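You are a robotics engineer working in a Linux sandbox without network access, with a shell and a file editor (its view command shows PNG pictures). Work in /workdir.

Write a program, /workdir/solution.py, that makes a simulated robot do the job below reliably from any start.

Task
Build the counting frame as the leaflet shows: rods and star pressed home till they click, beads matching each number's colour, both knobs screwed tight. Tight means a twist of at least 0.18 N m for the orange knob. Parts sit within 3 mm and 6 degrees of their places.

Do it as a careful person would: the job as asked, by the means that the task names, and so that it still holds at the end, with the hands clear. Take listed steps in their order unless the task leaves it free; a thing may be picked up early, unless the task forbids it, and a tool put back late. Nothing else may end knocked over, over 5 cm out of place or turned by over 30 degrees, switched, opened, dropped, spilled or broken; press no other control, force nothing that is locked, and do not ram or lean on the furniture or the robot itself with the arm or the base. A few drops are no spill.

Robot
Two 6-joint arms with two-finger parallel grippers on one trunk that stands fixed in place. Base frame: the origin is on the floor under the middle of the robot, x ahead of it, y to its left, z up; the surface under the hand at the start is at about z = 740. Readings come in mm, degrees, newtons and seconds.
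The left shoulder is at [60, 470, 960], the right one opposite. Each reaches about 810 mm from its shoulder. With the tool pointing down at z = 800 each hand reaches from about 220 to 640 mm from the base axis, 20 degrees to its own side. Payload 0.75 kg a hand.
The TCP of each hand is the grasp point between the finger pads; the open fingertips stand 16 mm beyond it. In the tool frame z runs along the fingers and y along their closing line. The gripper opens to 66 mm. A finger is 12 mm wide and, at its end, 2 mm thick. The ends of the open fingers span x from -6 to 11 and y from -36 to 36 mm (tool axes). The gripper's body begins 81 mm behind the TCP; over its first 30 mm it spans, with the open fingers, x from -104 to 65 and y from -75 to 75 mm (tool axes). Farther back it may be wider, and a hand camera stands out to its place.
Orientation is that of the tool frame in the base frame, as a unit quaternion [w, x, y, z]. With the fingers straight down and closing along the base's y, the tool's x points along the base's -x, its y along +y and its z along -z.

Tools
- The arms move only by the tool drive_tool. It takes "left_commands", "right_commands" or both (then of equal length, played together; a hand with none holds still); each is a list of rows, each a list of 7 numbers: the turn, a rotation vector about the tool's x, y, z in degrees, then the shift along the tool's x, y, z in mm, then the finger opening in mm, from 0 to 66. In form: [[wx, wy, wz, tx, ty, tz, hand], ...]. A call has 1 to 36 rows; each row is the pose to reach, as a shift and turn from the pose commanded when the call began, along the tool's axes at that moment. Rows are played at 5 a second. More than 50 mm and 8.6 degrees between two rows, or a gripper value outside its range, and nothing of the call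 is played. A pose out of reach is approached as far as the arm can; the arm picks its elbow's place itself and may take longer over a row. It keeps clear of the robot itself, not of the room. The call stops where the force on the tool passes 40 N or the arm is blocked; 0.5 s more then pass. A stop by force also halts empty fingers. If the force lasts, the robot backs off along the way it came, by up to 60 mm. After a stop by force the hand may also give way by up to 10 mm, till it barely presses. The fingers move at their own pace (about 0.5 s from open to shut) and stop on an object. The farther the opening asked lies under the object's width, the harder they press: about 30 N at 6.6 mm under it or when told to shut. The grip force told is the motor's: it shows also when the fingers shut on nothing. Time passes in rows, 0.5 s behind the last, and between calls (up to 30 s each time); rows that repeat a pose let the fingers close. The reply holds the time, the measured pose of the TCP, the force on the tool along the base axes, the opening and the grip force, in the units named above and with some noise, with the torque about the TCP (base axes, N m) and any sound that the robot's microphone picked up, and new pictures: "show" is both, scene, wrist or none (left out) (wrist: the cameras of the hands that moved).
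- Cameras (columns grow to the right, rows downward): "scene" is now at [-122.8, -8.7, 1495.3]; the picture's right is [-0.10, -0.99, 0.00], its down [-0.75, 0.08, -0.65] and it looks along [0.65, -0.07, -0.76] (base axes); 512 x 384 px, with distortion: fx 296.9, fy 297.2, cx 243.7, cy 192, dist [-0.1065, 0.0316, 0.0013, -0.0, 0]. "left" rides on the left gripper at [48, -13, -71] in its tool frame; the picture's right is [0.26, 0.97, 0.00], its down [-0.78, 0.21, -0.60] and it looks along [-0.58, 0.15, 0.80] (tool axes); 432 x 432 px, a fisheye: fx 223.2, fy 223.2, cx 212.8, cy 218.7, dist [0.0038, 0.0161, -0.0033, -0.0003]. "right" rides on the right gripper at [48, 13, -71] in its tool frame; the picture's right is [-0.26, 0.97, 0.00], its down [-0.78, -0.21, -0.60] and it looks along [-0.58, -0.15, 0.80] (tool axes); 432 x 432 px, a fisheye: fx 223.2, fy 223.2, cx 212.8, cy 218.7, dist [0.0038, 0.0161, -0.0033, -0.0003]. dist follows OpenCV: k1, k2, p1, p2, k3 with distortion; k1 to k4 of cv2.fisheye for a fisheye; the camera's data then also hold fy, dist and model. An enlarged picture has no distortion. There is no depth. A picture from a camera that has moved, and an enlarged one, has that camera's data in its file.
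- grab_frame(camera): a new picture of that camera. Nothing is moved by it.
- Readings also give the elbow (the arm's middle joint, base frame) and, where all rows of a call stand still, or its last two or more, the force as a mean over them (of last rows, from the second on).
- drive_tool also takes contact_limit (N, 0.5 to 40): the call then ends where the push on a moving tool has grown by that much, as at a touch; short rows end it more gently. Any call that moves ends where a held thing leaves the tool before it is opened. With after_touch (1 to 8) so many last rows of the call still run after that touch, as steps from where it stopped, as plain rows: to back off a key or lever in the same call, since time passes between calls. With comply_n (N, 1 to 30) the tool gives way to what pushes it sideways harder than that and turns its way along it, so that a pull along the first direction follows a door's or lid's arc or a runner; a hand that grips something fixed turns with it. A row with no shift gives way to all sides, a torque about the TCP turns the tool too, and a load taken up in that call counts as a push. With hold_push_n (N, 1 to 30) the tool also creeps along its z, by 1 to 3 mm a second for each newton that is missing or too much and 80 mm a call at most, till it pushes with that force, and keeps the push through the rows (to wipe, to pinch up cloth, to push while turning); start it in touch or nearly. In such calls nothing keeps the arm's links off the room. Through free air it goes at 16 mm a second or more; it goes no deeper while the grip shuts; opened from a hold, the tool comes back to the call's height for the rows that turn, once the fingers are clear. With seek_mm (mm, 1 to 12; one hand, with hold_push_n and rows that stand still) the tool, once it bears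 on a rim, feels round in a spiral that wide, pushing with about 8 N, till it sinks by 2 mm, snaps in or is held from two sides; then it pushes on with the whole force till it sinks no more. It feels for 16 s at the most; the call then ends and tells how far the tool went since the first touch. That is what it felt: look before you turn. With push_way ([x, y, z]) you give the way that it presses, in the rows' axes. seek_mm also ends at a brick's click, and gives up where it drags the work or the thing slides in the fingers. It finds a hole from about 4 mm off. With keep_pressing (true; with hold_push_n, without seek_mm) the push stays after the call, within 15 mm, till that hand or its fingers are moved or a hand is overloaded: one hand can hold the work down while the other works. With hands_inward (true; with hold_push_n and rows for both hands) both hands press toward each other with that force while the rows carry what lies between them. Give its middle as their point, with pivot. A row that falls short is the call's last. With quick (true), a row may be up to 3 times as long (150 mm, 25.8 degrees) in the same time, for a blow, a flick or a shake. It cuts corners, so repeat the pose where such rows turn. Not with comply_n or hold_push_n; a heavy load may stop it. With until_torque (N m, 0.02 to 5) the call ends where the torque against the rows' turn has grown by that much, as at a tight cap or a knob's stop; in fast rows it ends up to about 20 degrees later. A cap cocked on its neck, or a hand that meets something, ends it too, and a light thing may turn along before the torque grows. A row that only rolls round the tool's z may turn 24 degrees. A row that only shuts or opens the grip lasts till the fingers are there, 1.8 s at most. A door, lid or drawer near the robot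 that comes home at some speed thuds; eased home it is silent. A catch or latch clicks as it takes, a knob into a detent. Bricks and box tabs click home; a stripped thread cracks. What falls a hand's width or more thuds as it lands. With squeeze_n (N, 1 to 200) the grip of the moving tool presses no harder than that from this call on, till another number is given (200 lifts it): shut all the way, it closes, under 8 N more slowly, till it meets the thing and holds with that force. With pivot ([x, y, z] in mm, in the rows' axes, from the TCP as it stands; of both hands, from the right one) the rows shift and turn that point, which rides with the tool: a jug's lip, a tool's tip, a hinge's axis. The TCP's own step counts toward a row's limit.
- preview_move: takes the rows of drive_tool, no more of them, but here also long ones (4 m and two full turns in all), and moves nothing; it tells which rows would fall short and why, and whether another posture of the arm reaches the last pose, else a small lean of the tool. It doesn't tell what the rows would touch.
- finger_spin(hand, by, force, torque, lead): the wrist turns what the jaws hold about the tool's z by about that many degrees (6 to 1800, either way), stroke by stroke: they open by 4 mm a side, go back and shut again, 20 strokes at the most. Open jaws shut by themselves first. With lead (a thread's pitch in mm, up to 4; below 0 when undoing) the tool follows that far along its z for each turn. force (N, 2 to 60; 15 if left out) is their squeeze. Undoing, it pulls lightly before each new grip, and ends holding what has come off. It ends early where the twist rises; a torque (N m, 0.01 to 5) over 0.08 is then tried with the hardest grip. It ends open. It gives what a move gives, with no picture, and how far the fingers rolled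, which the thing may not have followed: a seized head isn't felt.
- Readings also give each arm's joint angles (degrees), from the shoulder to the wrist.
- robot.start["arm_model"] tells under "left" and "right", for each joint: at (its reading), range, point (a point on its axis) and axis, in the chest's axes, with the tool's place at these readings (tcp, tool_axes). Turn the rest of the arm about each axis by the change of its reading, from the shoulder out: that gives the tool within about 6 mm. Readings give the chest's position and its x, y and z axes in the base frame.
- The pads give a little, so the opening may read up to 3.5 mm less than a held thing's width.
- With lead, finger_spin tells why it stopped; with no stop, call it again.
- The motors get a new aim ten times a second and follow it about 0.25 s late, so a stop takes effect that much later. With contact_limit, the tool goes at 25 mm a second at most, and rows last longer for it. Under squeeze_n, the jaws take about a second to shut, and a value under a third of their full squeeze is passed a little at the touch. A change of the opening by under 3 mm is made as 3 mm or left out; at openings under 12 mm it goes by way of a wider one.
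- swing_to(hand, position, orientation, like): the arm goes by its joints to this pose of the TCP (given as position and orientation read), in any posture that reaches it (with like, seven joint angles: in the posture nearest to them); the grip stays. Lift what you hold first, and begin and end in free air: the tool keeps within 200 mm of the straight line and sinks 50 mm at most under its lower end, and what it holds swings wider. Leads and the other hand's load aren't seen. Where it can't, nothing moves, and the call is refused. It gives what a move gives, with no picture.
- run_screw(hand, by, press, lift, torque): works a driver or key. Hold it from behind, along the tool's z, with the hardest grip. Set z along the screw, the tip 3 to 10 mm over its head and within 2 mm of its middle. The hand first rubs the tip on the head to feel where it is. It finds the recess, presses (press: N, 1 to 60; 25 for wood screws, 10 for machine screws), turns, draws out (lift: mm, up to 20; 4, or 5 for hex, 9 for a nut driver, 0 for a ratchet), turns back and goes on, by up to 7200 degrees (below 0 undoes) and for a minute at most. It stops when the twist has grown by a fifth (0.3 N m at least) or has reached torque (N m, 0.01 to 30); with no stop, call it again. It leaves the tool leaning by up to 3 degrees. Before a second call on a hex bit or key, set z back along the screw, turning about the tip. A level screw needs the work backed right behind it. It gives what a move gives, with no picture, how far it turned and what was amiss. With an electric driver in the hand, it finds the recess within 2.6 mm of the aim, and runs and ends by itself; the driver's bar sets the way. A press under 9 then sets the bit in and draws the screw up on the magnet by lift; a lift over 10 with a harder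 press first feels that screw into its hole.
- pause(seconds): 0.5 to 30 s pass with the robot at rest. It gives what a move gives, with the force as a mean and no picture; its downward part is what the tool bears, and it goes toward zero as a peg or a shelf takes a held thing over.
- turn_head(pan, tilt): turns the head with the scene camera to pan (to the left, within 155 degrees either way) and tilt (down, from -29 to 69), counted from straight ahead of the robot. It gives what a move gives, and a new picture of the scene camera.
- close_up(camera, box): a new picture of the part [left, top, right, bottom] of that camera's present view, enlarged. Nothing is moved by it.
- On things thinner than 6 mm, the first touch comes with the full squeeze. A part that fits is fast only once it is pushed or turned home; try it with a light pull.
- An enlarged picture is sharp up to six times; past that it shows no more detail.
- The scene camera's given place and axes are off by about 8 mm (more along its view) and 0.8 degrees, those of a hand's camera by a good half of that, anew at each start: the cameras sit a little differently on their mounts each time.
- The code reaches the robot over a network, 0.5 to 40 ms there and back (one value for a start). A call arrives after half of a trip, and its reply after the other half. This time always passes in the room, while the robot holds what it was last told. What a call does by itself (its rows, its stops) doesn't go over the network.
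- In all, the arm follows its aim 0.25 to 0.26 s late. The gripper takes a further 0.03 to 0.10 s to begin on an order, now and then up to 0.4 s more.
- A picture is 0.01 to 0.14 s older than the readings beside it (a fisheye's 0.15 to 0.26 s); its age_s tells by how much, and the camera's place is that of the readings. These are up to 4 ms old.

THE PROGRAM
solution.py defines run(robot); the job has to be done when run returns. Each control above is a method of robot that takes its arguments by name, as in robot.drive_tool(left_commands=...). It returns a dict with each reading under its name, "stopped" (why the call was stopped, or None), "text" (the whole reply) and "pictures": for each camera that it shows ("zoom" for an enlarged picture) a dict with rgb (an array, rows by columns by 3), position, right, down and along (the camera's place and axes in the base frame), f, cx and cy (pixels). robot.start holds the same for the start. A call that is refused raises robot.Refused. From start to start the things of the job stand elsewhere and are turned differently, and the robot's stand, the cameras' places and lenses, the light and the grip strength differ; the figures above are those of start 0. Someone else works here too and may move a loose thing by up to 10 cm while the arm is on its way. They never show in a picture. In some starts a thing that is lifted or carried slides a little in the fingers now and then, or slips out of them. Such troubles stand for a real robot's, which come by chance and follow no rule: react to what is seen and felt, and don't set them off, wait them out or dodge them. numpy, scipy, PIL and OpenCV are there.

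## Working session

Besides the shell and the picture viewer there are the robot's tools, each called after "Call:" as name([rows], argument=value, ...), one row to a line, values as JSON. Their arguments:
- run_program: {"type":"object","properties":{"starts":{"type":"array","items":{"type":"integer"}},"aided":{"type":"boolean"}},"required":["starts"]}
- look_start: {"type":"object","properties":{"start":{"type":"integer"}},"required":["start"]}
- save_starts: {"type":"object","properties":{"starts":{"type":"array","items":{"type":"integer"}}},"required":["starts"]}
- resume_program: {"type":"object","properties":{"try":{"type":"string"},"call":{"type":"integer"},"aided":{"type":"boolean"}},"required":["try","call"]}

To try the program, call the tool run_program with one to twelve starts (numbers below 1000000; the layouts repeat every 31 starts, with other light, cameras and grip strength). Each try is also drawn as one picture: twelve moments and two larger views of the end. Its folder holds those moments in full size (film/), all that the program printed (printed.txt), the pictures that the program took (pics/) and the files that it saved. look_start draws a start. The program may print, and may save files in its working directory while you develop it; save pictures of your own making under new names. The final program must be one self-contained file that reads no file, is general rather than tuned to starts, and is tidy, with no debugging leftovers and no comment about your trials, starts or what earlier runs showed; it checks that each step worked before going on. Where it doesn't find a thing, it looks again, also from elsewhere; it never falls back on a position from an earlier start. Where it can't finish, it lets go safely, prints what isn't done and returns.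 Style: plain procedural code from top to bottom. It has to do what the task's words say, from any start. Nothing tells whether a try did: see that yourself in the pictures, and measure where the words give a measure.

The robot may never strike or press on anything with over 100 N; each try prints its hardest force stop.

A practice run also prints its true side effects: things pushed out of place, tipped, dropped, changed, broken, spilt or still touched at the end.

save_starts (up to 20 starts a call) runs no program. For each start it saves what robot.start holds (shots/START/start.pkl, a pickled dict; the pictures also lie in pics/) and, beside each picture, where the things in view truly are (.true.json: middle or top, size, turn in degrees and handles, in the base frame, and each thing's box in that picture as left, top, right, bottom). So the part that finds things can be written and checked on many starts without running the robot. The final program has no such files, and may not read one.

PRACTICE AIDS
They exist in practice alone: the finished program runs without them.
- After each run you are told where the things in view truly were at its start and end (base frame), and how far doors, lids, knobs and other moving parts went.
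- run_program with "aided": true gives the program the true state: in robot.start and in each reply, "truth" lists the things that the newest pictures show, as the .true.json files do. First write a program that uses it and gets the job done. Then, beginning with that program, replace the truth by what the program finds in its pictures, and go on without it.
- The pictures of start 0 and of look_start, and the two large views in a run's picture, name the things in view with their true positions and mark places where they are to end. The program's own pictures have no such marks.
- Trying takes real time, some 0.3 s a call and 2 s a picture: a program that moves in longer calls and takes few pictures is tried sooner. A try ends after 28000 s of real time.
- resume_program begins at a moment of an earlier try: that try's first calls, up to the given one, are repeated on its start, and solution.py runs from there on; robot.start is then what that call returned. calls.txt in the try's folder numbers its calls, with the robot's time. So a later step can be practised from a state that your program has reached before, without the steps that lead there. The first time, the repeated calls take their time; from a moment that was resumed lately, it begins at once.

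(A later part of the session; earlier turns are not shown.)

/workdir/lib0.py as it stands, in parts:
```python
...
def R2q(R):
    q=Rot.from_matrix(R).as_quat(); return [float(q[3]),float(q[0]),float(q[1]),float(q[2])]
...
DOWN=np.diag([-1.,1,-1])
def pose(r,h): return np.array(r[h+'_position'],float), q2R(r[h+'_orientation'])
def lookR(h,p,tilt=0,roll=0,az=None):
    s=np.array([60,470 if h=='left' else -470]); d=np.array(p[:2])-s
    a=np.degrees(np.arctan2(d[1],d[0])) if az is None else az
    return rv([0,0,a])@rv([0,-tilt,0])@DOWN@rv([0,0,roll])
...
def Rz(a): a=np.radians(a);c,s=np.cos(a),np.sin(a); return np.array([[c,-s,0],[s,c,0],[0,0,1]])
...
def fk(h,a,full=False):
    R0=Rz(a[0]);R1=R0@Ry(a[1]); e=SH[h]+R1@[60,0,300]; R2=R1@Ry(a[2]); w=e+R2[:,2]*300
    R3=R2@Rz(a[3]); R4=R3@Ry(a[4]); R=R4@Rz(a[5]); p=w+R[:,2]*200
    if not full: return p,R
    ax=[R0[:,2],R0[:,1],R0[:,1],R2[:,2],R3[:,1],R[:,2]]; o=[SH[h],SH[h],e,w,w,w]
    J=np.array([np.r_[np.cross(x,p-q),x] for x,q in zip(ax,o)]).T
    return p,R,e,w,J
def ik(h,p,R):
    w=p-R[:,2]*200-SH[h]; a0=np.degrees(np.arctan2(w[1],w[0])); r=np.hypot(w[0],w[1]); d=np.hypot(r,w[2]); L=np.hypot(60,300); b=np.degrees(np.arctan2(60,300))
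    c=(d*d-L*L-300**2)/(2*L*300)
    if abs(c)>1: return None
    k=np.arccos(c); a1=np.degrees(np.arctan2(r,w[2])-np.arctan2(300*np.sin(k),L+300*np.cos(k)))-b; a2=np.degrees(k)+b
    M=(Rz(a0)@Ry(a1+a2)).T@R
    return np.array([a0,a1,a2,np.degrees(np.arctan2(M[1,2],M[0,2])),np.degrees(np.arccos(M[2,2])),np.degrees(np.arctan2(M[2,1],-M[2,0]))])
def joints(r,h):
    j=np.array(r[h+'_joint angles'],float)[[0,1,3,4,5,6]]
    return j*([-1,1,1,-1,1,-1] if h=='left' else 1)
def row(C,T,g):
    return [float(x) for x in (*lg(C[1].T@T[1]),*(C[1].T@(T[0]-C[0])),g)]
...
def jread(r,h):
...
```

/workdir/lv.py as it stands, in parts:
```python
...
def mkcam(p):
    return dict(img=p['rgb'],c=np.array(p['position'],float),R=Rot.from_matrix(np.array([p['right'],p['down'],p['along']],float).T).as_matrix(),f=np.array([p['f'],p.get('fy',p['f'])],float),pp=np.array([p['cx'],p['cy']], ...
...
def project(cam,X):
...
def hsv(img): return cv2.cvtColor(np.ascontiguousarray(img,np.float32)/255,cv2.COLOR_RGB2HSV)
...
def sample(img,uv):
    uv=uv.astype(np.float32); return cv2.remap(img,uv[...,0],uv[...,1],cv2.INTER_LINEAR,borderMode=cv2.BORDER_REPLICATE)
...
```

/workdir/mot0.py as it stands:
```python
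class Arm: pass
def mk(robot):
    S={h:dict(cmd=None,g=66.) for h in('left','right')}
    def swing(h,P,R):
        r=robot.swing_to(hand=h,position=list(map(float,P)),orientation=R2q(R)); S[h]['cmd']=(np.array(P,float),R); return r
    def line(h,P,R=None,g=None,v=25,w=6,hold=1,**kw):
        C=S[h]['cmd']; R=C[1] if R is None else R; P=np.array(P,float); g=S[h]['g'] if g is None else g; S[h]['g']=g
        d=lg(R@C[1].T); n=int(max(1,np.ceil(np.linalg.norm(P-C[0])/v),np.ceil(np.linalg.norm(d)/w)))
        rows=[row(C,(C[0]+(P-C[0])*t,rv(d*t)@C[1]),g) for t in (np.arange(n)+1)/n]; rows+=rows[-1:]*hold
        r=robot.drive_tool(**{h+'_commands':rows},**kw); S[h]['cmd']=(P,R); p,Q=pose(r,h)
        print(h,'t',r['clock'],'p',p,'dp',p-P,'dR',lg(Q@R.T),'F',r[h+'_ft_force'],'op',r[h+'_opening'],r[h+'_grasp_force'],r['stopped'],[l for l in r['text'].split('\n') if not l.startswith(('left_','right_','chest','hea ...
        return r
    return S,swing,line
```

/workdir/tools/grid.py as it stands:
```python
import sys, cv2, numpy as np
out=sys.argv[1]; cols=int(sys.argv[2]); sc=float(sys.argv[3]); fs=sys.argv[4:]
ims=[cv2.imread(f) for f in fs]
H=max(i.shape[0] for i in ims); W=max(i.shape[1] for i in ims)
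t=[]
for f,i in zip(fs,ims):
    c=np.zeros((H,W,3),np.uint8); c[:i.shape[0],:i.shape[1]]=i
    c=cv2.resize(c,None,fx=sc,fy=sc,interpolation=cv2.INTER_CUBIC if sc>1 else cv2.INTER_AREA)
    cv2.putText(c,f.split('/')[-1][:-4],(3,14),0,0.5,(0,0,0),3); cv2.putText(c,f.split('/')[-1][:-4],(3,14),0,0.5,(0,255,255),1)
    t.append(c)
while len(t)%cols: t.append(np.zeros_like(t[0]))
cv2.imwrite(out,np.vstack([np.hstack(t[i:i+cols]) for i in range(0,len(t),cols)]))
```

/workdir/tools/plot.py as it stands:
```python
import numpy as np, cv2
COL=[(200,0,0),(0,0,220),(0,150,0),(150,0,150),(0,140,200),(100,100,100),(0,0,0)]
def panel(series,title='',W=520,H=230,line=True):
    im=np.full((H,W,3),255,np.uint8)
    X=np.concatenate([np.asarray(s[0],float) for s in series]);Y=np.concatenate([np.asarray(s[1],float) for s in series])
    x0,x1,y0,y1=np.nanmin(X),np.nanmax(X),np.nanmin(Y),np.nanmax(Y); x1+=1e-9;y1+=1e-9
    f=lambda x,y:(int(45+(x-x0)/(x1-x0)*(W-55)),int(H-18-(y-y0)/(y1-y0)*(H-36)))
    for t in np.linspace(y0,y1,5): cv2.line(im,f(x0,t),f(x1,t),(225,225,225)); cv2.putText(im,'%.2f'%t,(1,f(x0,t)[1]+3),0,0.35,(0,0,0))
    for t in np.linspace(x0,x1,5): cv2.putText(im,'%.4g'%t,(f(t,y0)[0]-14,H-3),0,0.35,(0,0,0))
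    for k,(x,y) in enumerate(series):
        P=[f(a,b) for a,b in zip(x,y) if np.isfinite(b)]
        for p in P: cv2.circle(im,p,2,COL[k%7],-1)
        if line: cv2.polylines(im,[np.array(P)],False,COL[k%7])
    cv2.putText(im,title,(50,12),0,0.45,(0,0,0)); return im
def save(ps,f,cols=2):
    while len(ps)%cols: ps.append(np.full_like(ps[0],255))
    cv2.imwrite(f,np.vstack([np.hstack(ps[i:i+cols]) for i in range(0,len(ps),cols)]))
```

View /workdir/view/a.png

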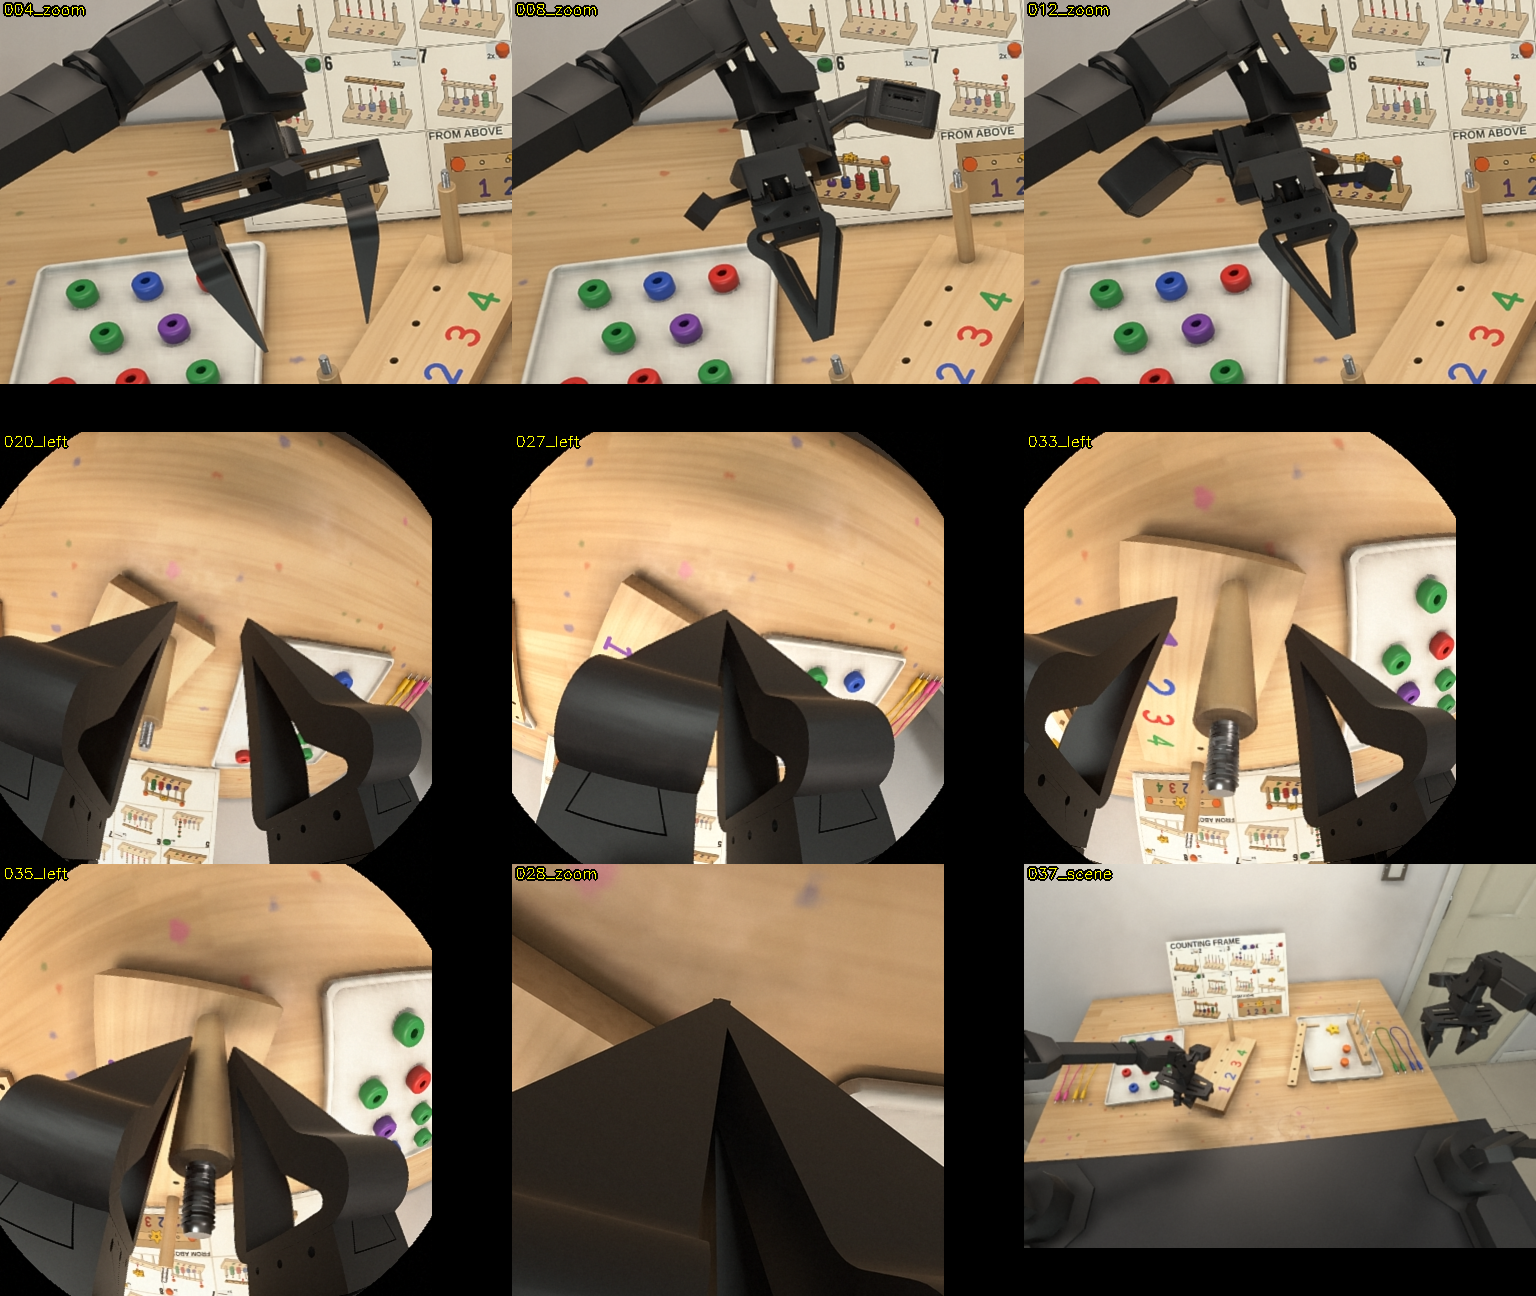

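```bash
cd /workdir; cat lib0.py vis0.py mot0.py > solution.py; cat >> solution.py <<'E'
def run(robot):
    S,swing,line=mk(robot)
    swing('right',[250,-420,1050],DOWN)
    R=Rz(-115)@DOWN
    swing('left',[403,130,960],R)
    line('left',[403,130,830],R,g=50); line('left',[403,130,830],g=0,hold=5); robot.grab_frame(camera='left')
    d=np.array([-.906,.423,0])
    for k in range(1,6): line('left',np.array([403,130,830+min(k,3)*5])+d*k*20,R,v=5)
    robot.grab_frame(camera='left');robot.grab_frame(camera='scene')
    for k in range(1,3): line('left',np.array([403,130,845])+d*100,Rz(-115-k*10)@DOWN,w=2)
    robot.grab_frame(camera='left')
    for k in range(1,5): line('left',np.array([403,130,845+k*10])+d*100,v=5)
    robot.grab_frame(camera='left');robot.grab_frame(camera='scene')
    line('left',np.array([403,130,830])+d*100,v=5)
    line('left',np.array([403,130,830])+d*100,g=50,hold=4);line('left',np.array([403,130,990])+d*100); robot.grab_frame(camera='scene')
E
```

```text
(no output)
```

Call:
run_program(starts=[0])

```text
start 0: the program ran to its end; ended at 32 s after 25 calls; force stops 0; side effects: none; picture: runs/010_start0/film.png
truly, at the start (base frame, mm): counting frame base middle [506.0, 61.0, 813.0], turned -25.0 degrees; purple bead middle [570.0, 311.0, 754.0], turned -87.0 degrees; blue bead middle [434.0, 369.0, 754.0], turned -87.0 degrees; blue bead middle [634.0, 348.0, 754.0], turned -87.0 degrees; red bead middle [502.0, 340.0, 754.0], turned -87.0 degrees; red bead middle [638.0, 282.0, 754.0], turned -87.0 degrees; red bead middle [498.0, 406.0, 754.0], turned -87.0 degrees; green bead middle [438.0, 304.0, 754.0], turned -87.0 degrees; green bead middle [630.0, 414.0, 754.0], turned -87.0 degrees; green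 bead middle [506.0, 275.0, 754.0], turned -87.0 degrees; green bead middle [566.0, 377.0, 754.0], turned -87.0 degrees; top rail middle [524.0, -163.0, 761.0], turned -17.0 degrees; bead rod middle [476.0, -383.0, 812.0], turned -90.0 degrees; bead rod middle [526.0, -383.0, 812.0], turned -90.0 degrees; bead rod middle [576.0, -383.0, 812.0], turned -90.0 degrees; bead rod middle [626.0, -384.0, 812.0], turned -90.0 degrees
truly, at the end (base frame, mm): counting frame base middle [417.0, 114.0, 813.0], turned -21.0 degrees; blue bead middle [434.0, 369.0, 754.0], turned -87.0 degrees; red bead middle [502.0, 340.0, 754.0], turned -87.0 degrees; red bead middle [498.0, 406.0, 754.0], turned -87.0 degrees; green bead middle [438.0, 304.0, 754.0], turned -87.0 degrees; green bead middle [630.0, 414.0, 754.0], turned -87.0 degrees; green bead middle [506.0, 275.0, 754.0], turned -87.0 degrees; top rail middle [524.0, -163.0, 761.0], turned -17.0 degrees; bead rod middle [476.0, -383.0, 812.0], turned -90.0 degrees; bead rod middle [526.0, -383.0, 812.0], turned -90.0 degrees; bead rod middle [576.0, -383.0, 812.0], turned -90.0 degrees; bead rod middle [626.0, -384.0, 812.0], turned -90.0 degrees; orange knob middle [462.0, -308.0, 757.0], turned -90.0 degrees; orange knob middle [519.0, -331.0, 757.0], turned -177.0 degrees; star topper middle [624.0, -309.0, 752.0], turned -80.0 degrees; green plug middle [427.0, -477.0, 746.0], turned -90.0 degrees
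left t 5.9 p [401.2 130.7 828.2] dp [-1.8  0.7 -1.8] dR [0.48 0.31 0.09] F [-0.2, -0.9, 2.6] op 50.0 0.0 None []
left t 7.9 p [402.1 130.6 827.6] dp [-0.9  0.6 -2.4] dR [0.29 0.18 0.09] F [0.8, -0.9, 9.5] op 17.5 29.4 None []
left t 9.6 p [388.7 141.2 824.2] dp [  3.82   2.74 -10.8 ] dR [0.61 0.11 0.25] F [9.1, -5.8, 2.5] op 17.5 30.1 None []
left t 11.3 p [367.6 152.  822.8] dp [  0.84   5.08 -17.2 ] dR [1.45 0.92 0.25] F [7.7, -5.0, -2.3] op 17.8 29.9 None []
left t 13.0 p [347.2 161.1 824.8] dp [ -1.44   5.72 -20.2 ] dR [1.97 1.39 0.09] F [5.5, -4.4, -5.3] op 17.8 30.1 None []
left t 14.6 p [329.4 169.3 827.2] dp [ -1.12   5.46 -17.8 ] dR [ 1.91  1.49 -0.07] F [5.5, -5.4, -5.3] op 17.8 29.8 None []
left t 16.1 p [311.7 176.8 828.1] dp [ -0.7   4.5 -16.9] dR [1.77 1.27 0.09] F [5.2, -5.4, -6.0] op 17.8 30.3 None []
left t 18.0 p [311.1 177.5 828.4] dp [ -1.3   5.2 -16.6] dR [1.78 1.05 1.62] F [3.2, -1.8, -4.6] op 17.5 30.1 None []
left t 19.8 p [310.1 177.1 828.9] dp [ -2.3   4.8 -16.1] dR [1.84 1.26 1.16] F [1.7, -0.5, -4.4] op 17.8 29.7 None []
left t 20.9 p [307.6 178.8 834.8] dp [ -4.8   6.5 -20.2] dR [2.28 1.69 0.54] F [2.0, -1.0, -7.1] op 17.5 30.5 None []
left t 22.0 p [307.2 179.4 842.4] dp [ -5.2   7.1 -22.6] dR [2.66 1.97 0.33] F [1.7, -0.9, -8.4] op 17.5 30.1 None []
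left t 23.1 p [306.3 180.  850.2] dp [ -6.1   7.7 -24.8] dR [3.14 2.3  0.33] F [0.8, -0.3, -8.7] op 17.5 29.8 None []
left t 24.2 p [306.5 180.  858.9] dp [ -5.9   7.7 -26.1] dR [3.2  2.44 0.18] F [1.5, -0.4, -8.9] op 17.8 30.0 None []
left t 27.2 p [310.4 173.6 828.6] dp [-2.   1.3 -1.4] dR [0.85 0.35 0.03] F [-1.6, 2.3, 9.2] op 17.5 30.2 None []
left t 29.8 p [310.5 173.4 828.5] dp [-1.9  1.1 -1.5] dR [0.74 0.31 0.03] F [1.6, -1.2, -0.1] op 49.5 0.0 None []
left t 31.9 p [311.1 173.3 971.6] dp [ -1.3   1.  -18.4] dR [2.21 1.54 0.03] F [-0.2, 0.2, -2.6] op 49.5 0.1 None []
```

```bash
cd /workdir; cd runs/010_start0/pics; L=$(ls *_left.png | tail -4); python3 /workdir/tools/grid.py /workdir/view/a.png 4 0.9 $L
```

```text
(no output)
```

View /workdir/view/a.png

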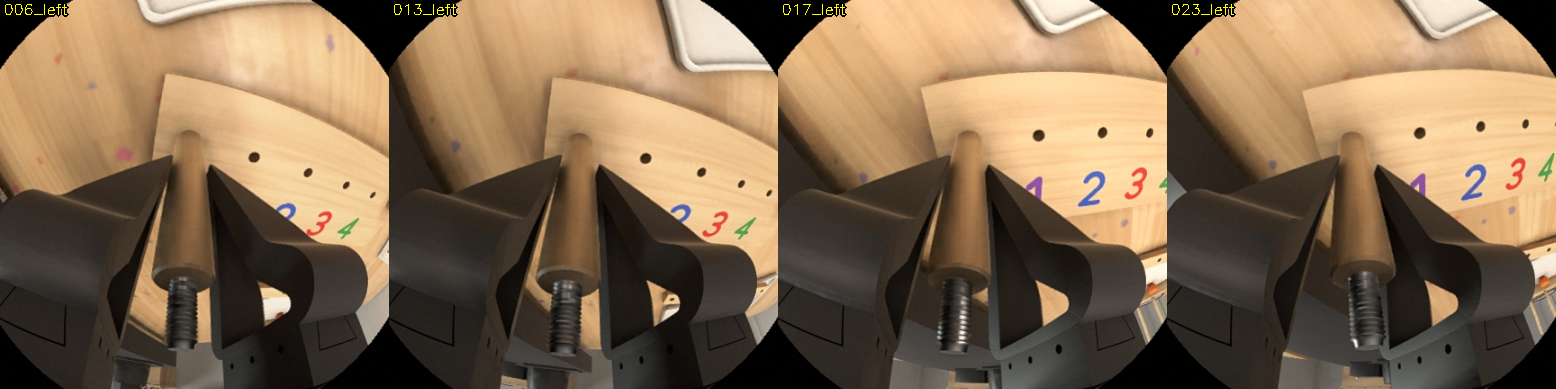

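```bash
cd /workdir
cat lib0.py > solution.py; cat >> solution.py <<'E'
def run(robot):
    D=[];E=[]; rng=np.random.default_rng(0)
    h='left'
    P=np.array([320,0,900.]); R0=lookR(h,P,25); a=ik(h,P,R0)
    r=robot.swing_to(hand=h,position=list(map(float,P)),orientation=R2q(R0)); C=(P,R0)
    bias=np.array([0,1.5,.33,0,.05,0]); band=np.array([.15,1.2,.42,.2,.28,.15])
    q=jread(r,h)
    for k in range(240):
        mode=k%3
        sg=np.where(rng.random(6)<0.5-(q-a)*0.15,1,-1); u=sg*(band+rng.uniform(-.1,.7,6))
        if k>=120: u*=(np.arange(6)==[0,2,4,1][k//3%4])
        b=q-bias+u; c=q-bias
        seq=[[b,c],[b,b,c+0.3*sg*(u!=0)],[b,b]][mode]
        r=robot.drive_tool(left_commands=[row(C,fk(h,x),66) for x in seq]); C=fk(h,seq[-1]); q2=jread(r,h); D.append((mode,u,q,q2)); q=q2
    for P,tilt in (([320,150,775.],0),([320,0,775.],30),([300,330,775.],0)):
        P=np.array(P); R0=lookR(h,P,tilt)
        r=robot.swing_to(hand=h,position=list(map(float,P+[0,0,150])),orientation=R2q(R0)); C=(P+[0,0,150],R0)
        rows=[row(C,(P+[0,0,150-15*i],R0),0) for i in range(1,11)]; r=robot.drive_tool(left_commands=rows); C=(P,R0); a=ik(h,P,R0)
        J=fk(h,a,True)[4]; K=np.array([80,130,150,20,25,10.])*np.pi/180
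        for F in list(range(0,45,4))+list(range(44,-10,-8)):
            b=ik(h,P-[0,0,min(F,8)*2.5],R0)+J[:3].T@[0,0,-max(F-8,0)/1000]/K
            r=robot.drive_tool(left_commands=[row(C,fk(h,b),0)]*3); C=fk(h,b); q=jread(r,h); E.append((b,q,r[h+'_ft_force'],r[h+'_moment']))
            if r['stopped']: print(r['stopped']); C=pose(r,h); break
        r=robot.drive_tool(left_commands=[row(C,(C[0]+[0,0,20*i],C[1]),0) for i in range(1,8)])
    pickle.dump((D,E),open('d1.pkl','wb'))
E
```

```text
(no output)
```

Call:
run_program(starts=[0])

```text
start 0: the program ran to its end; ended at 284 s after 274 calls; force stops 3, the hardest at 47 N; side effects: none; picture: runs/011_start0/film.png
truly, at the start (base frame, mm): counting frame base middle [506.0, 61.0, 813.0], turned -25.0 degrees; purple bead middle [570.0, 311.0, 754.0], turned -87.0 degrees; blue bead middle [434.0, 369.0, 754.0], turned -87.0 degrees; blue bead middle [634.0, 348.0, 754.0], turned -87.0 degrees; red bead middle [502.0, 340.0, 754.0], turned -87.0 degrees; red bead middle [638.0, 282.0, 754.0], turned -87.0 degrees; red bead middle [498.0, 406.0, 754.0], turned -87.0 degrees; green bead middle [438.0, 304.0, 754.0], turned -87.0 degrees; green bead middle [630.0, 414.0, 754.0], turned -87.0 degrees; green bead middle [506.0, 275.0, 754.0], turned -87.0 degrees; green bead middle [566.0, 377.0, 754.0], turned -87.0 degrees; top rail middle [524.0, -163.0, 761.0], turned -17.0 degrees; bead rod middle [476.0, -383.0, 812.0], turned -90.0 degrees; bead rod middle [526.0, -383.0, 812.0], turned -90.0 degrees; bead rod middle [576.0, -383.0, 812.0], turned -90.0 degrees; bead rod middle [626.0, -384.0, 812.0], turned -90.0 degrees
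truly, at the end (base frame, mm): counting frame base middle [506.0, 61.0, 813.0], turned -25.0 degrees; purple bead middle [570.0, 311.0, 754.0], turned -87.0 degrees; blue bead middle [434.0, 369.0, 754.0], turned -87.0 degrees; blue bead middle [634.0, 348.0, 754.0], turned -87.0 degrees; red bead middle [502.0, 340.0, 754.0], turned -87.0 degrees; red bead middle [638.0, 282.0, 754.0], turned -87.0 degrees; red bead middle [498.0, 406.0, 754.0], turned -87.0 degrees; green bead middle [438.0, 304.0, 754.0], turned -87.0 degrees; green bead middle [506.0, 275.0, 754.0], turned -87.0 degrees; green bead middle [566.0, 377.0, 754.0], turned -87.0 degrees; top rail middle [524.0, -163.0, 761.0], turned -17.0 degrees; bead rod middle [476.0, -383.0, 812.0], turned -90.0 degrees; bead rod middle [526.0, -383.0, 812.0], turned -90.0 degrees; bead rod middle [576.0, -383.0, 812.0], turned -90.0 degrees; bead rod middle [626.0, -384.0, 812.0], turned -90.0 degrees; orange knob middle [462.0, -308.0, 757.0], turned -90.0 degrees
stopped in row 3 (left hand): the force on the tool passed its limit at 43 N (the readings are from after the stop); the commanded pose is now the measured one
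stopped in row 2 (left hand): the force on the tool passed its limit at 47 N (the readings are from after the stop); the commanded pose is now the measured one
stopped in row 3 (left hand): the force on the tool passed its limit at 46 N (the readings are from after the stop); the commanded pose is now the measured one
```

```bash
cd /workdir; cat > /tmp/a.py <<'E'
import sys; sys.path[:0]=['/workdir','/workdir/tools']
from lib0 import *
from plot import *
D,E=pickle.load(open('runs/011_start0/d1.pkl','rb'))
ps=[]
for j in (0,1,2,4):
    ps.append(panel([([d[1][j] for d in D if d[0]==m],[(d[3]-d[2])[j] for d in D if d[0]==m]) for m in range(3)],f'j{j} blue pulse1 red pulse2 green hold',line=False,H=300))
save(ps,'view/a.png')
for b,q,F,M in E:
    p,R,e,w,J=fk('left',q,True); print('cmd-q',b-q,'p',p,'F',F,M,'tau',-J[:3].T@F/1000)
E
python3 /tmp/a.py
```

```text
cmd-q [ 0.11 -0.12  0.11 -0.07 -0.34 -0.01] p [319.   150.2  774.53] F [0.2, -0.5, 2.7] [0.13, 0.11, 0.0] tau [ 0.07  1.21  0.78  0.02  0.1  -0.  ]
cmd-q [ 0.16 -0.11  0.08 -0.1  -0.4   0.05] p [318.56 150.38 764.47] F [0.4, -0.8, 1.6] [0.12, 0.11, 0.01] tau [ 0.08  0.83  0.69  0.03  0.17 -0.  ]
cmd-q [ 0.11  0.14 -0.14  0.   -0.3  -0.06] p [318.43 150.73 755.54] F [-0.1, 0.2, 12.9] [0.1, 0.14, -0.04] tau [-0.02  5.25  2.46 -0.01 -0.06 -0.  ]
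cmd-q [ 0.1   0.87  0.19 -0.01 -0.3  -0.06] p [318.51 150.73 755.54] F [-2.2, 1.7, 18.3] [0.13, 0.08, 0.0] tau [ 0.26  6.96  2.48  0.09 -0.56  0.  ]
cmd-q [ 0.09  1.61  0.45  0.03 -0.16 -0.1 ] p [318.54 150.65 755.47] F [-2.5, 1.8, 22.9] [-0.09, -0.05, -0.01] tau [ 0.33  8.8   3.28  0.11 -0.61 -0.  ]
cmd-q [ 0.09  2.33  0.76  0.04 -0.14 -0.12] p [318.53 150.66 755.39] F [1.1, -1.1, 32.5] [0.22, 0.16, -0.01] tau [-0.07 13.67  7.1  -0.02  0.29  0.  ]
cmd-q [ 0.45  3.08  1.09  0.24 -0.21 -0.  ] p [316.1  148.84 755.58] F [0.6, -1.5, -0.8] [0.12, 0.07, 0.02] tau [ 0.19 -0.01  0.5   0.06  0.31  0.  ]
cmd-q [-0.14 -0.34 -0.05  0.29 -0.25 -0.33] p [319.85   2.48 771.07] F [0.1, 0.7, 1.5] [0.14, 0.09, 0.0] tau [-0.23  0.7   0.24 -0.02  0.05 -0.  ]
cmd-q [-0.11 -0.35 -0.2   0.23 -0.27 -0.26] p [319.12   3.39 760.2 ] F [-0.6, 1.3, 1.5] [0.16, 0.06, -0.02] tau [-0.06  0.52 -0.12 -0.   -0.1   0.  ]
cmd-q [-0.14  0.62 -0.34  0.41 -0.69 -0.49] p [319.83   2.46 757.85] F [-6.4, 10.4, 15.0] [0.34, 0.17, 0.0] tau [ 0.29  5.56 -0.36  0.02 -0.64 -0.  ]
cmd-q [-0.04  1.6   0.07 -0.49  0.31  0.52] p [319.49   2.38 757.91] F [-2.4, 6.8, 23.7] [0.26, 0.1, -0.03] tau [-0.64 11.24  4.27 -0.05  1.11 -0.  ]
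cmd-q [-0.03  2.54  0.61 -0.54  1.05  0.49] p [319.47   2.47 757.92] F [-2.0, 2.8, 23.8] [-0.11, -0.12, -0.1] tau [ 0.21 12.04  5.76  0.01  1.75 -0.  ]
cmd-q [-0.14  3.45  1.16  0.6   1.87 -0.51] p [319.64   2.44 757.78] F [2.8, -1.4, 30.7] [-0.19, -0.18, -0.05] tau [-0.95 16.94 10.21 -0.07  3.47  0.  ]
cmd-q [-0.13  4.39  1.7   0.4   2.59 -0.33] p [319.64   2.57 757.79] F [5.9, -8.0, 33.2] [-0.37, -0.2, -0.03] tau [-0.68 19.75 13.84 -0.05  4.97 -0.  ]
cmd-q [-0.13  5.34  2.35  0.33  3.04 -0.1 ] p [319.56   2.74 757.97] F [11.8, -17.4, 29.2] [-0.6, -0.35, 0.02] tau [-1.   19.84 17.04 -0.08  6.5  -0.  ]
cmd-q [-0.15  6.28  2.79 -0.23  4.01  0.29] p [320.11   3.14 757.81] F [0.1, 0.8, 1.2] [0.0, 0.03, 0.03] tau [-0.25  0.51  0.1  -0.02  0.   -0.  ]
cmd-q [-0.03 -0.16  0.13  0.22 -0.24 -0.33] p [299.62 329.97 774.56] F [0.3, -0.3, 2.6] [0.09, 0.11, -0.06] tau [ 0.03  0.8   0.57  0.01  0.08 -0.  ]
cmd-q [ 0.03 -0.13  0.19  0.08 -0.23 -0.17] p [300.08 329.65 764.8 ] F [0.5, -0.8, 2.9] [0.11, 0.1, -0.04] tau [ 0.12  0.97  0.79  0.04  0.17 -0.  ]
cmd-q [ 0.05  0.06  0.11  0.08 -0.34 -0.15] p [299.77 329.74 755.54] F [0.3, 1.2, 10.7] [0.14, 0.16, -0.04] tau [-0.33  2.9   1.2  -0.1  -0.08 -0.  ]
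cmd-q [ 0.02  0.55  0.32 -0.02 -0.32 -0.09] p [299.84 330.01 755.51] F [0.2, -2.3, 17.0] [0.08, 0.2, 0.02] tau [ 0.52  4.99  2.8   0.16  0.26 -0.  ]
cmd-q [ 0.04  1.05  0.48 -0.03 -0.17 -0.07] p [299.87 329.92 755.4 ] F [2.3, -0.5, 30.0] [0.23, 0.33, 0.07] tau [-0.2   8.79  4.89 -0.06  0.44  0.  ]
cmd-q [ 0.03  1.54  0.7  -0.04 -0.17 -0.06] p [299.87 330.01 755.39] F [2.8, -2.3, 28.8] [0.08, 0.13, 0.04] tau [0.16 8.73 5.37 0.05 0.71 0.  ]
cmd-q [ 0.03  2.04  0.87 -0.05 -0.04 -0.07] p [299.9  330.   755.32] F [4.5, -1.1, 39.6] [0.32, 0.29, -0.01] tau [-0.37 11.91  7.16 -0.11  0.89  0.  ]
cmd-q [-0.02  2.67  0.99  0.29  0.03 -0.41] p [299.65 329.84 755.79] F [-2.7, 1.7, 9.3] [0.02, -0.05, -0.01] tau [-0.03  1.93 -0.31 -0.01 -0.63  0.  ]
```

View /workdir/view/a.png

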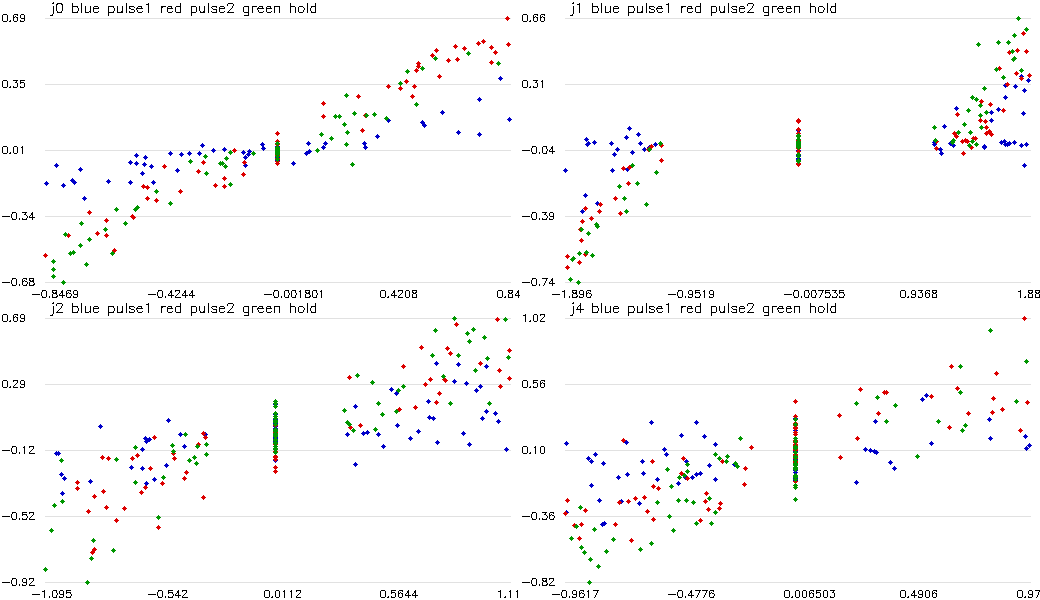

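```bash
cd /workdir; cat > /tmp/a.py <<'E'
import sys; sys.path[:0]=['/workdir','/workdir/tools']
from lib0 import *
from plot import *
D,E=pickle.load(open('runs/011_start0/d1.pkl','rb'))
ps=[]; print(D[130][2])
def d(x):
    p,R,e,w,J=fk('left',x[2],True); return Rz(x[2][0]).T@(fk('left',x[3])[0]-p)
for j,ax in ((0,1),(0,0),(1,2),(1,0),(2,0),(4,0)):
    X=[[x for x in D[120:] if x[0]==m and x[1][j]!=0] for m in range(3)]
    ps.append(panel([([x[1][j] for x in Y],[d(x)[ax] for x in Y]) for Y in X],f'j{j} axis {ax} blue pulse1 red pulse2 green hold',line=False,H=220))
save(ps,'view/a.png')
E
python3 /tmp/a.py
```

```text
[-60.28  24.67  89.25   0.29  40.08   1.83]
```

View /workdir/view/a.png

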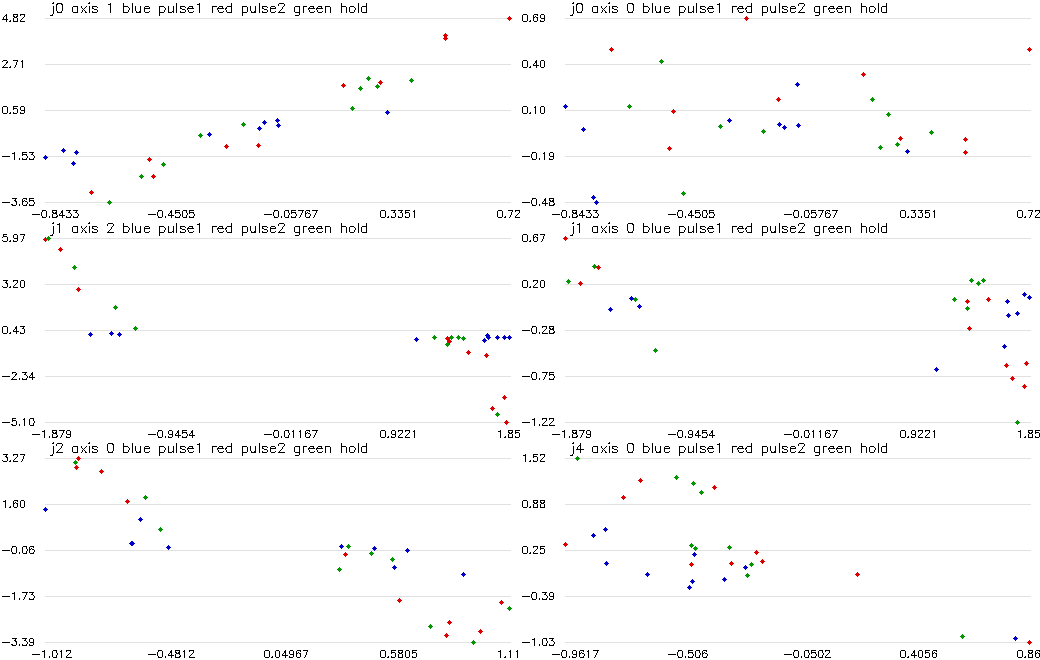

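```bash
cd /workdir; cat > /tmp/a.py <<'E'
import sys; sys.path[:0]=['/workdir','/workdir/tools']
from lib0 import *
np.set_printoptions(precision=3)
D=pickle.load(open('runs/007_start0/d1.pkl','rb'))
for k in ('right_position','right_elbow','right_orientation','right_joint angles'):
    X=np.array([d[2][k] for d in D],float); print(k,np.diff(X,axis=0).std(0)/1.414)
for h in ('left','right'):
    A=np.array([ik(h,*pose(d[2],h)) for d in D]); Jr=np.array([joints(d[2],h) for d in D]); print(h,'ik-joints',(A-Jr).mean(0),(A-Jr).std(0))
    E=np.array([fk(h,a,True)[2]-d[2][h+'_elbow'] for a,d in zip(A,D)]); print('elbow vs ik',E.mean(0),E.std(0))
    E=np.array([fk(h,a,True)[2]-d[2][h+'_elbow'] for a,d in zip(Jr,D)]); print('elbow vs joints',E.mean(0),E.std(0))
    E=np.array([fk(h,a)[0]-d[2][h+'_position'] for a,d in zip(Jr,D)]); print('tcp vs joints',E.mean(0),E.std(0))
for d in D[64:80]: print(d[2]['left_position'],d[2]['left_orientation'],d[2]['left_elbow'],d[2]['left_joint angles'])
E
python3 /tmp/a.py
```

```text
right_position [0.01  0.01  0.015]
right_elbow [0.    0.006 0.051]
right_orientation [0. 0. 0. 0.]
right_joint angles [0.    0.006 0.    0.006 0.006 0.006 0.   ]
left ik-joints [-0.007 -0.116  0.099  0.01  -0.034 -0.061] [0.042 0.048 0.056 0.058 0.065 0.066]
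elbow vs ik [-0.097 -0.018  0.143] [0.321 0.356 0.359]
elbow vs joints [ 0.346 -0.327 -0.16 ] [0.325 0.35  0.355]
tcp vs joints [ 0.286 -0.189 -0.387] [0.246 0.258 0.268]
right ik-joints [ 0.048 -0.142  0.076 -0.099 -0.028  0.063] [0.008 0.026 0.037 0.044 0.041 0.063]
elbow vs ik [-0.383 -0.329  0.057] [0.062 0.121 0.43 ]
elbow vs joints [ 0.053  0.202 -0.288] [0.07  0.143 0.427]
tcp vs joints [ 0.207  0.323 -0.688] [0.135 0.087 0.238]
[420.6, 225.6, 970.1] [-0.021, 0.333, 0.942, 0.031] [184.0, 381.9, 1225.0] [35.4, 18.7, 0.0, 82.1, -2.8, 82.6, -3.2]
[421.0, 226.4, 969.9] [-0.022, 0.334, 0.942, 0.033] [184.9, 382.0, 1225.0] [35.4, 18.7, 0.0, 82.0, -3.0, 82.8, -3.3]
[421.2, 226.6, 970.0] [-0.023, 0.333, 0.942, 0.033] [184.9, 382.0, 1225.0] [35.3, 18.7, 0.0, 82.0, -3.0, 82.8, -3.3]
[421.3, 226.6, 970.0] [-0.023, 0.333, 0.942, 0.033] [184.9, 382.0, 1225.0] [35.3, 18.8, 0.0, 81.9, -3.0, 82.8, -3.3]
[421.4, 226.6, 970.1] [-0.023, 0.333, 0.942, 0.033] [184.9, 382.0, 1225.0] [35.3, 18.8, 0.0, 81.9, -3.0, 82.8, -3.3]
[421.5, 226.6, 970.1] [-0.023, 0.333, 0.942, 0.033] [184.9, 382.0, 1225.0] [35.3, 18.8, 0.0, 81.9, -3.0, 82.9, -3.3]
[421.6, 226.9, 970.2] [-0.022, 0.333, 0.942, 0.034] [184.9, 382.0, 1225.0] [35.3, 18.8, 0.0, 81.9, -3.0, 82.9, -3.3]
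[421.7, 227.0, 970.2] [-0.022, 0.333, 0.942, 0.034] [184.9, 382.0, 1225.0] [35.3, 18.8, 0.0, 81.8, -3.0, 82.9, -3.3]
[421.8, 227.0, 970.2] [-0.022, 0.333, 0.942, 0.034] [184.9, 382.0, 1225.0] [35.3, 18.8, 0.0, 81.8, -3.0, 82.9, -3.3]
[421.8, 227.0, 970.2] [-0.022, 0.333, 0.942, 0.034] [184.9, 382.0, 1225.0] [35.3, 18.8, 0.0, 81.8, -3.0, 82.9, -3.3]
[421.9, 227.0, 970.2] [-0.022, 0.333, 0.942, 0.034] [184.9, 382.0, 1225.0] [35.3, 18.8, 0.0, 81.8, -3.0, 82.9, -3.3]
[422.0, 227.0, 970.2] [-0.022, 0.333, 0.942, 0.034] [184.9, 382.0, 1225.0] [35.3, 18.8, 0.0, 81.8, -3.0, 82.9, -3.3]
[422.0, 227.1, 970.2] [-0.022, 0.333, 0.942, 0.034] [185.0, 381.0, 1225.1] [35.3, 18.9, 0.0, 81.8, -3.0, 82.9, -3.3]
[422.1, 227.1, 970.2] [-0.022, 0.333, 0.942, 0.034] [185.0, 381.0, 1225.1] [35.3, 18.9, 0.0, 81.8, -3.0, 82.9, -3.3]
[422.1, 227.1, 970.2] [-0.022, 0.333, 0.942, 0.034] [185.0, 381.0, 1225.1] [35.2, 18.9, 0.0, 81.8, -3.0, 82.9, -3.3]
[422.1, 226.7, 970.1] [-0.022, 0.333, 0.942, 0.034] [185.0, 381.0, 1225.1] [35.2, 18.9, 0.0, 81.7, -3.0, 82.9, -3.3]
```

```bash
cd /workdir
cat > /tmp/a.py <<'E'
import sys; sys.path[:0]=['/workdir','/workdir/tools']
from lv import *
np.set_printoptions(precision=2)
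ims=[]
for i in list(range(20))+[31,32,33,34]:
    s=pickle.load(open(f'shots/{i}/start.pkl','rb')); o=f'{i:2d}'
    for c in ('scene','left','right'):
        cam=mkcam(s['pictures'][c]); x,y=np.meshgrid(np.arange(240,350,8.),np.arange(-200,200,8.))
        col=sample(cam['img'],project(cam,np.dstack([x,y,x*0+740]))).reshape(-1,3); col=np.median(col[col.max(1)>90],0)
        h=hsv(col[None,None])[0,0]; o+=f' | {col.astype(int)} h{h[0]:.0f} s{h[1]:.2f}'
    print(o)
    ims.append(cv2.resize(s['pictures']['right']['rgb'][110:330,40:400],None,fx=.72,fy=.72,interpolation=cv2.INTER_AREA))
cv2.imwrite('view/a.png',np.vstack([np.hstack(ims[k:k+6]) for k in range(0,24,6)])[:,:,::-1])
E
python3 /tmp/a.py
```

```text
 0 | [221 184 139] h33 s0.37 | [240 191 136] h32 s0.43 | [248 198 143] h31 s0.42
 1 | [226 199 167] h33 s0.26 | [220 181 139] h31 s0.37 | [210 177 142] h31 s0.32
 2 | [219 179 140] h30 s0.36 | [202 167 128] h31 s0.37 | [215 176 134] h31 s0.38
 3 | [191 160 125] h32 s0.35 | [243 201 152] h32 s0.37 | [162 145 111] h40 s0.31
 4 | [219 190 148] h35 s0.32 | [221 191 143] h37 s0.35 | [199 164 121] h33 s0.39
 5 | [194 153 121] h26 s0.38 | [223 180 140] h29 s0.37 | [219 181 147] h28 s0.33
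 6 | [208 170 131] h30 s0.37 | [197 158 116] h31 s0.41 | [210 171 127] h32 s0.40
 7 | [220 207 171] h44 s0.22 | [205 164 122] h30 s0.40 | [228 189 146] h31 s0.36
 8 | [222 188 143] h34 s0.36 | [237 188 144] h29 s0.39 | [251 216 169] h34 s0.33
 9 | [191 157 122] h30 s0.36 | [208 174 134] h32 s0.36 | [197 166 135] h30 s0.31
10 | [152 127 102] h30 s0.33 | [181 144 107] h30 s0.41 | [179 143 110] h29 s0.39
11 | [216 181 136] h34 s0.37 | [233 190 138] h33 s0.41 | [212 164 112] h31 s0.47
12 | [199 174 146] h32 s0.27 | [205 171 138] h30 s0.33 | [204 169 137] h29 s0.33
13 | [205 167 131] h29 s0.36 | [228 195 153] h34 s0.33 | [195 156 115] h31 s0.41
14 | [218 178 138] h30 s0.37 | [214 177 134] h32 s0.37 | [234 188 138] h31 s0.41
15 | [243 201 157] h31 s0.35 | [151 123  89] h33 s0.41 | [244 208 162] h34 s0.34
16 | [222 201 165] h38 s0.26 | [242 202 157] h32 s0.35 | [214 172 130] h30 s0.39
17 | [177 137 100] h29 s0.44 | [204 165 125] h30 s0.39 | [218 175 129] h31 s0.41
18 | [189 153 115] h31 s0.39 | [192 157 112] h34 s0.42 | [206 174 129] h35 s0.37
19 | [228 181 135] h30 s0.41 | [203 157 110] h30 s0.46 | [208 171 125] h33 s0.40
31 | [185 157 124] h32 s0.33 | [255 244 188] h50 s0.26 | [192 163 128] h33 s0.33
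32 | [207 165 127] h28 s0.39 | [219 181 140] h31 s0.36 | [194 160 127] h30 s0.35
33 | [237 204 163] h33 s0.31 | [227 191 148] h33 s0.35 | [245 203 158] h31 s0.36
34 | [177 147 121] h28 s0.32 | [190 159 125] h31 s0.34 | [227 186 151] h28 s0.33
```

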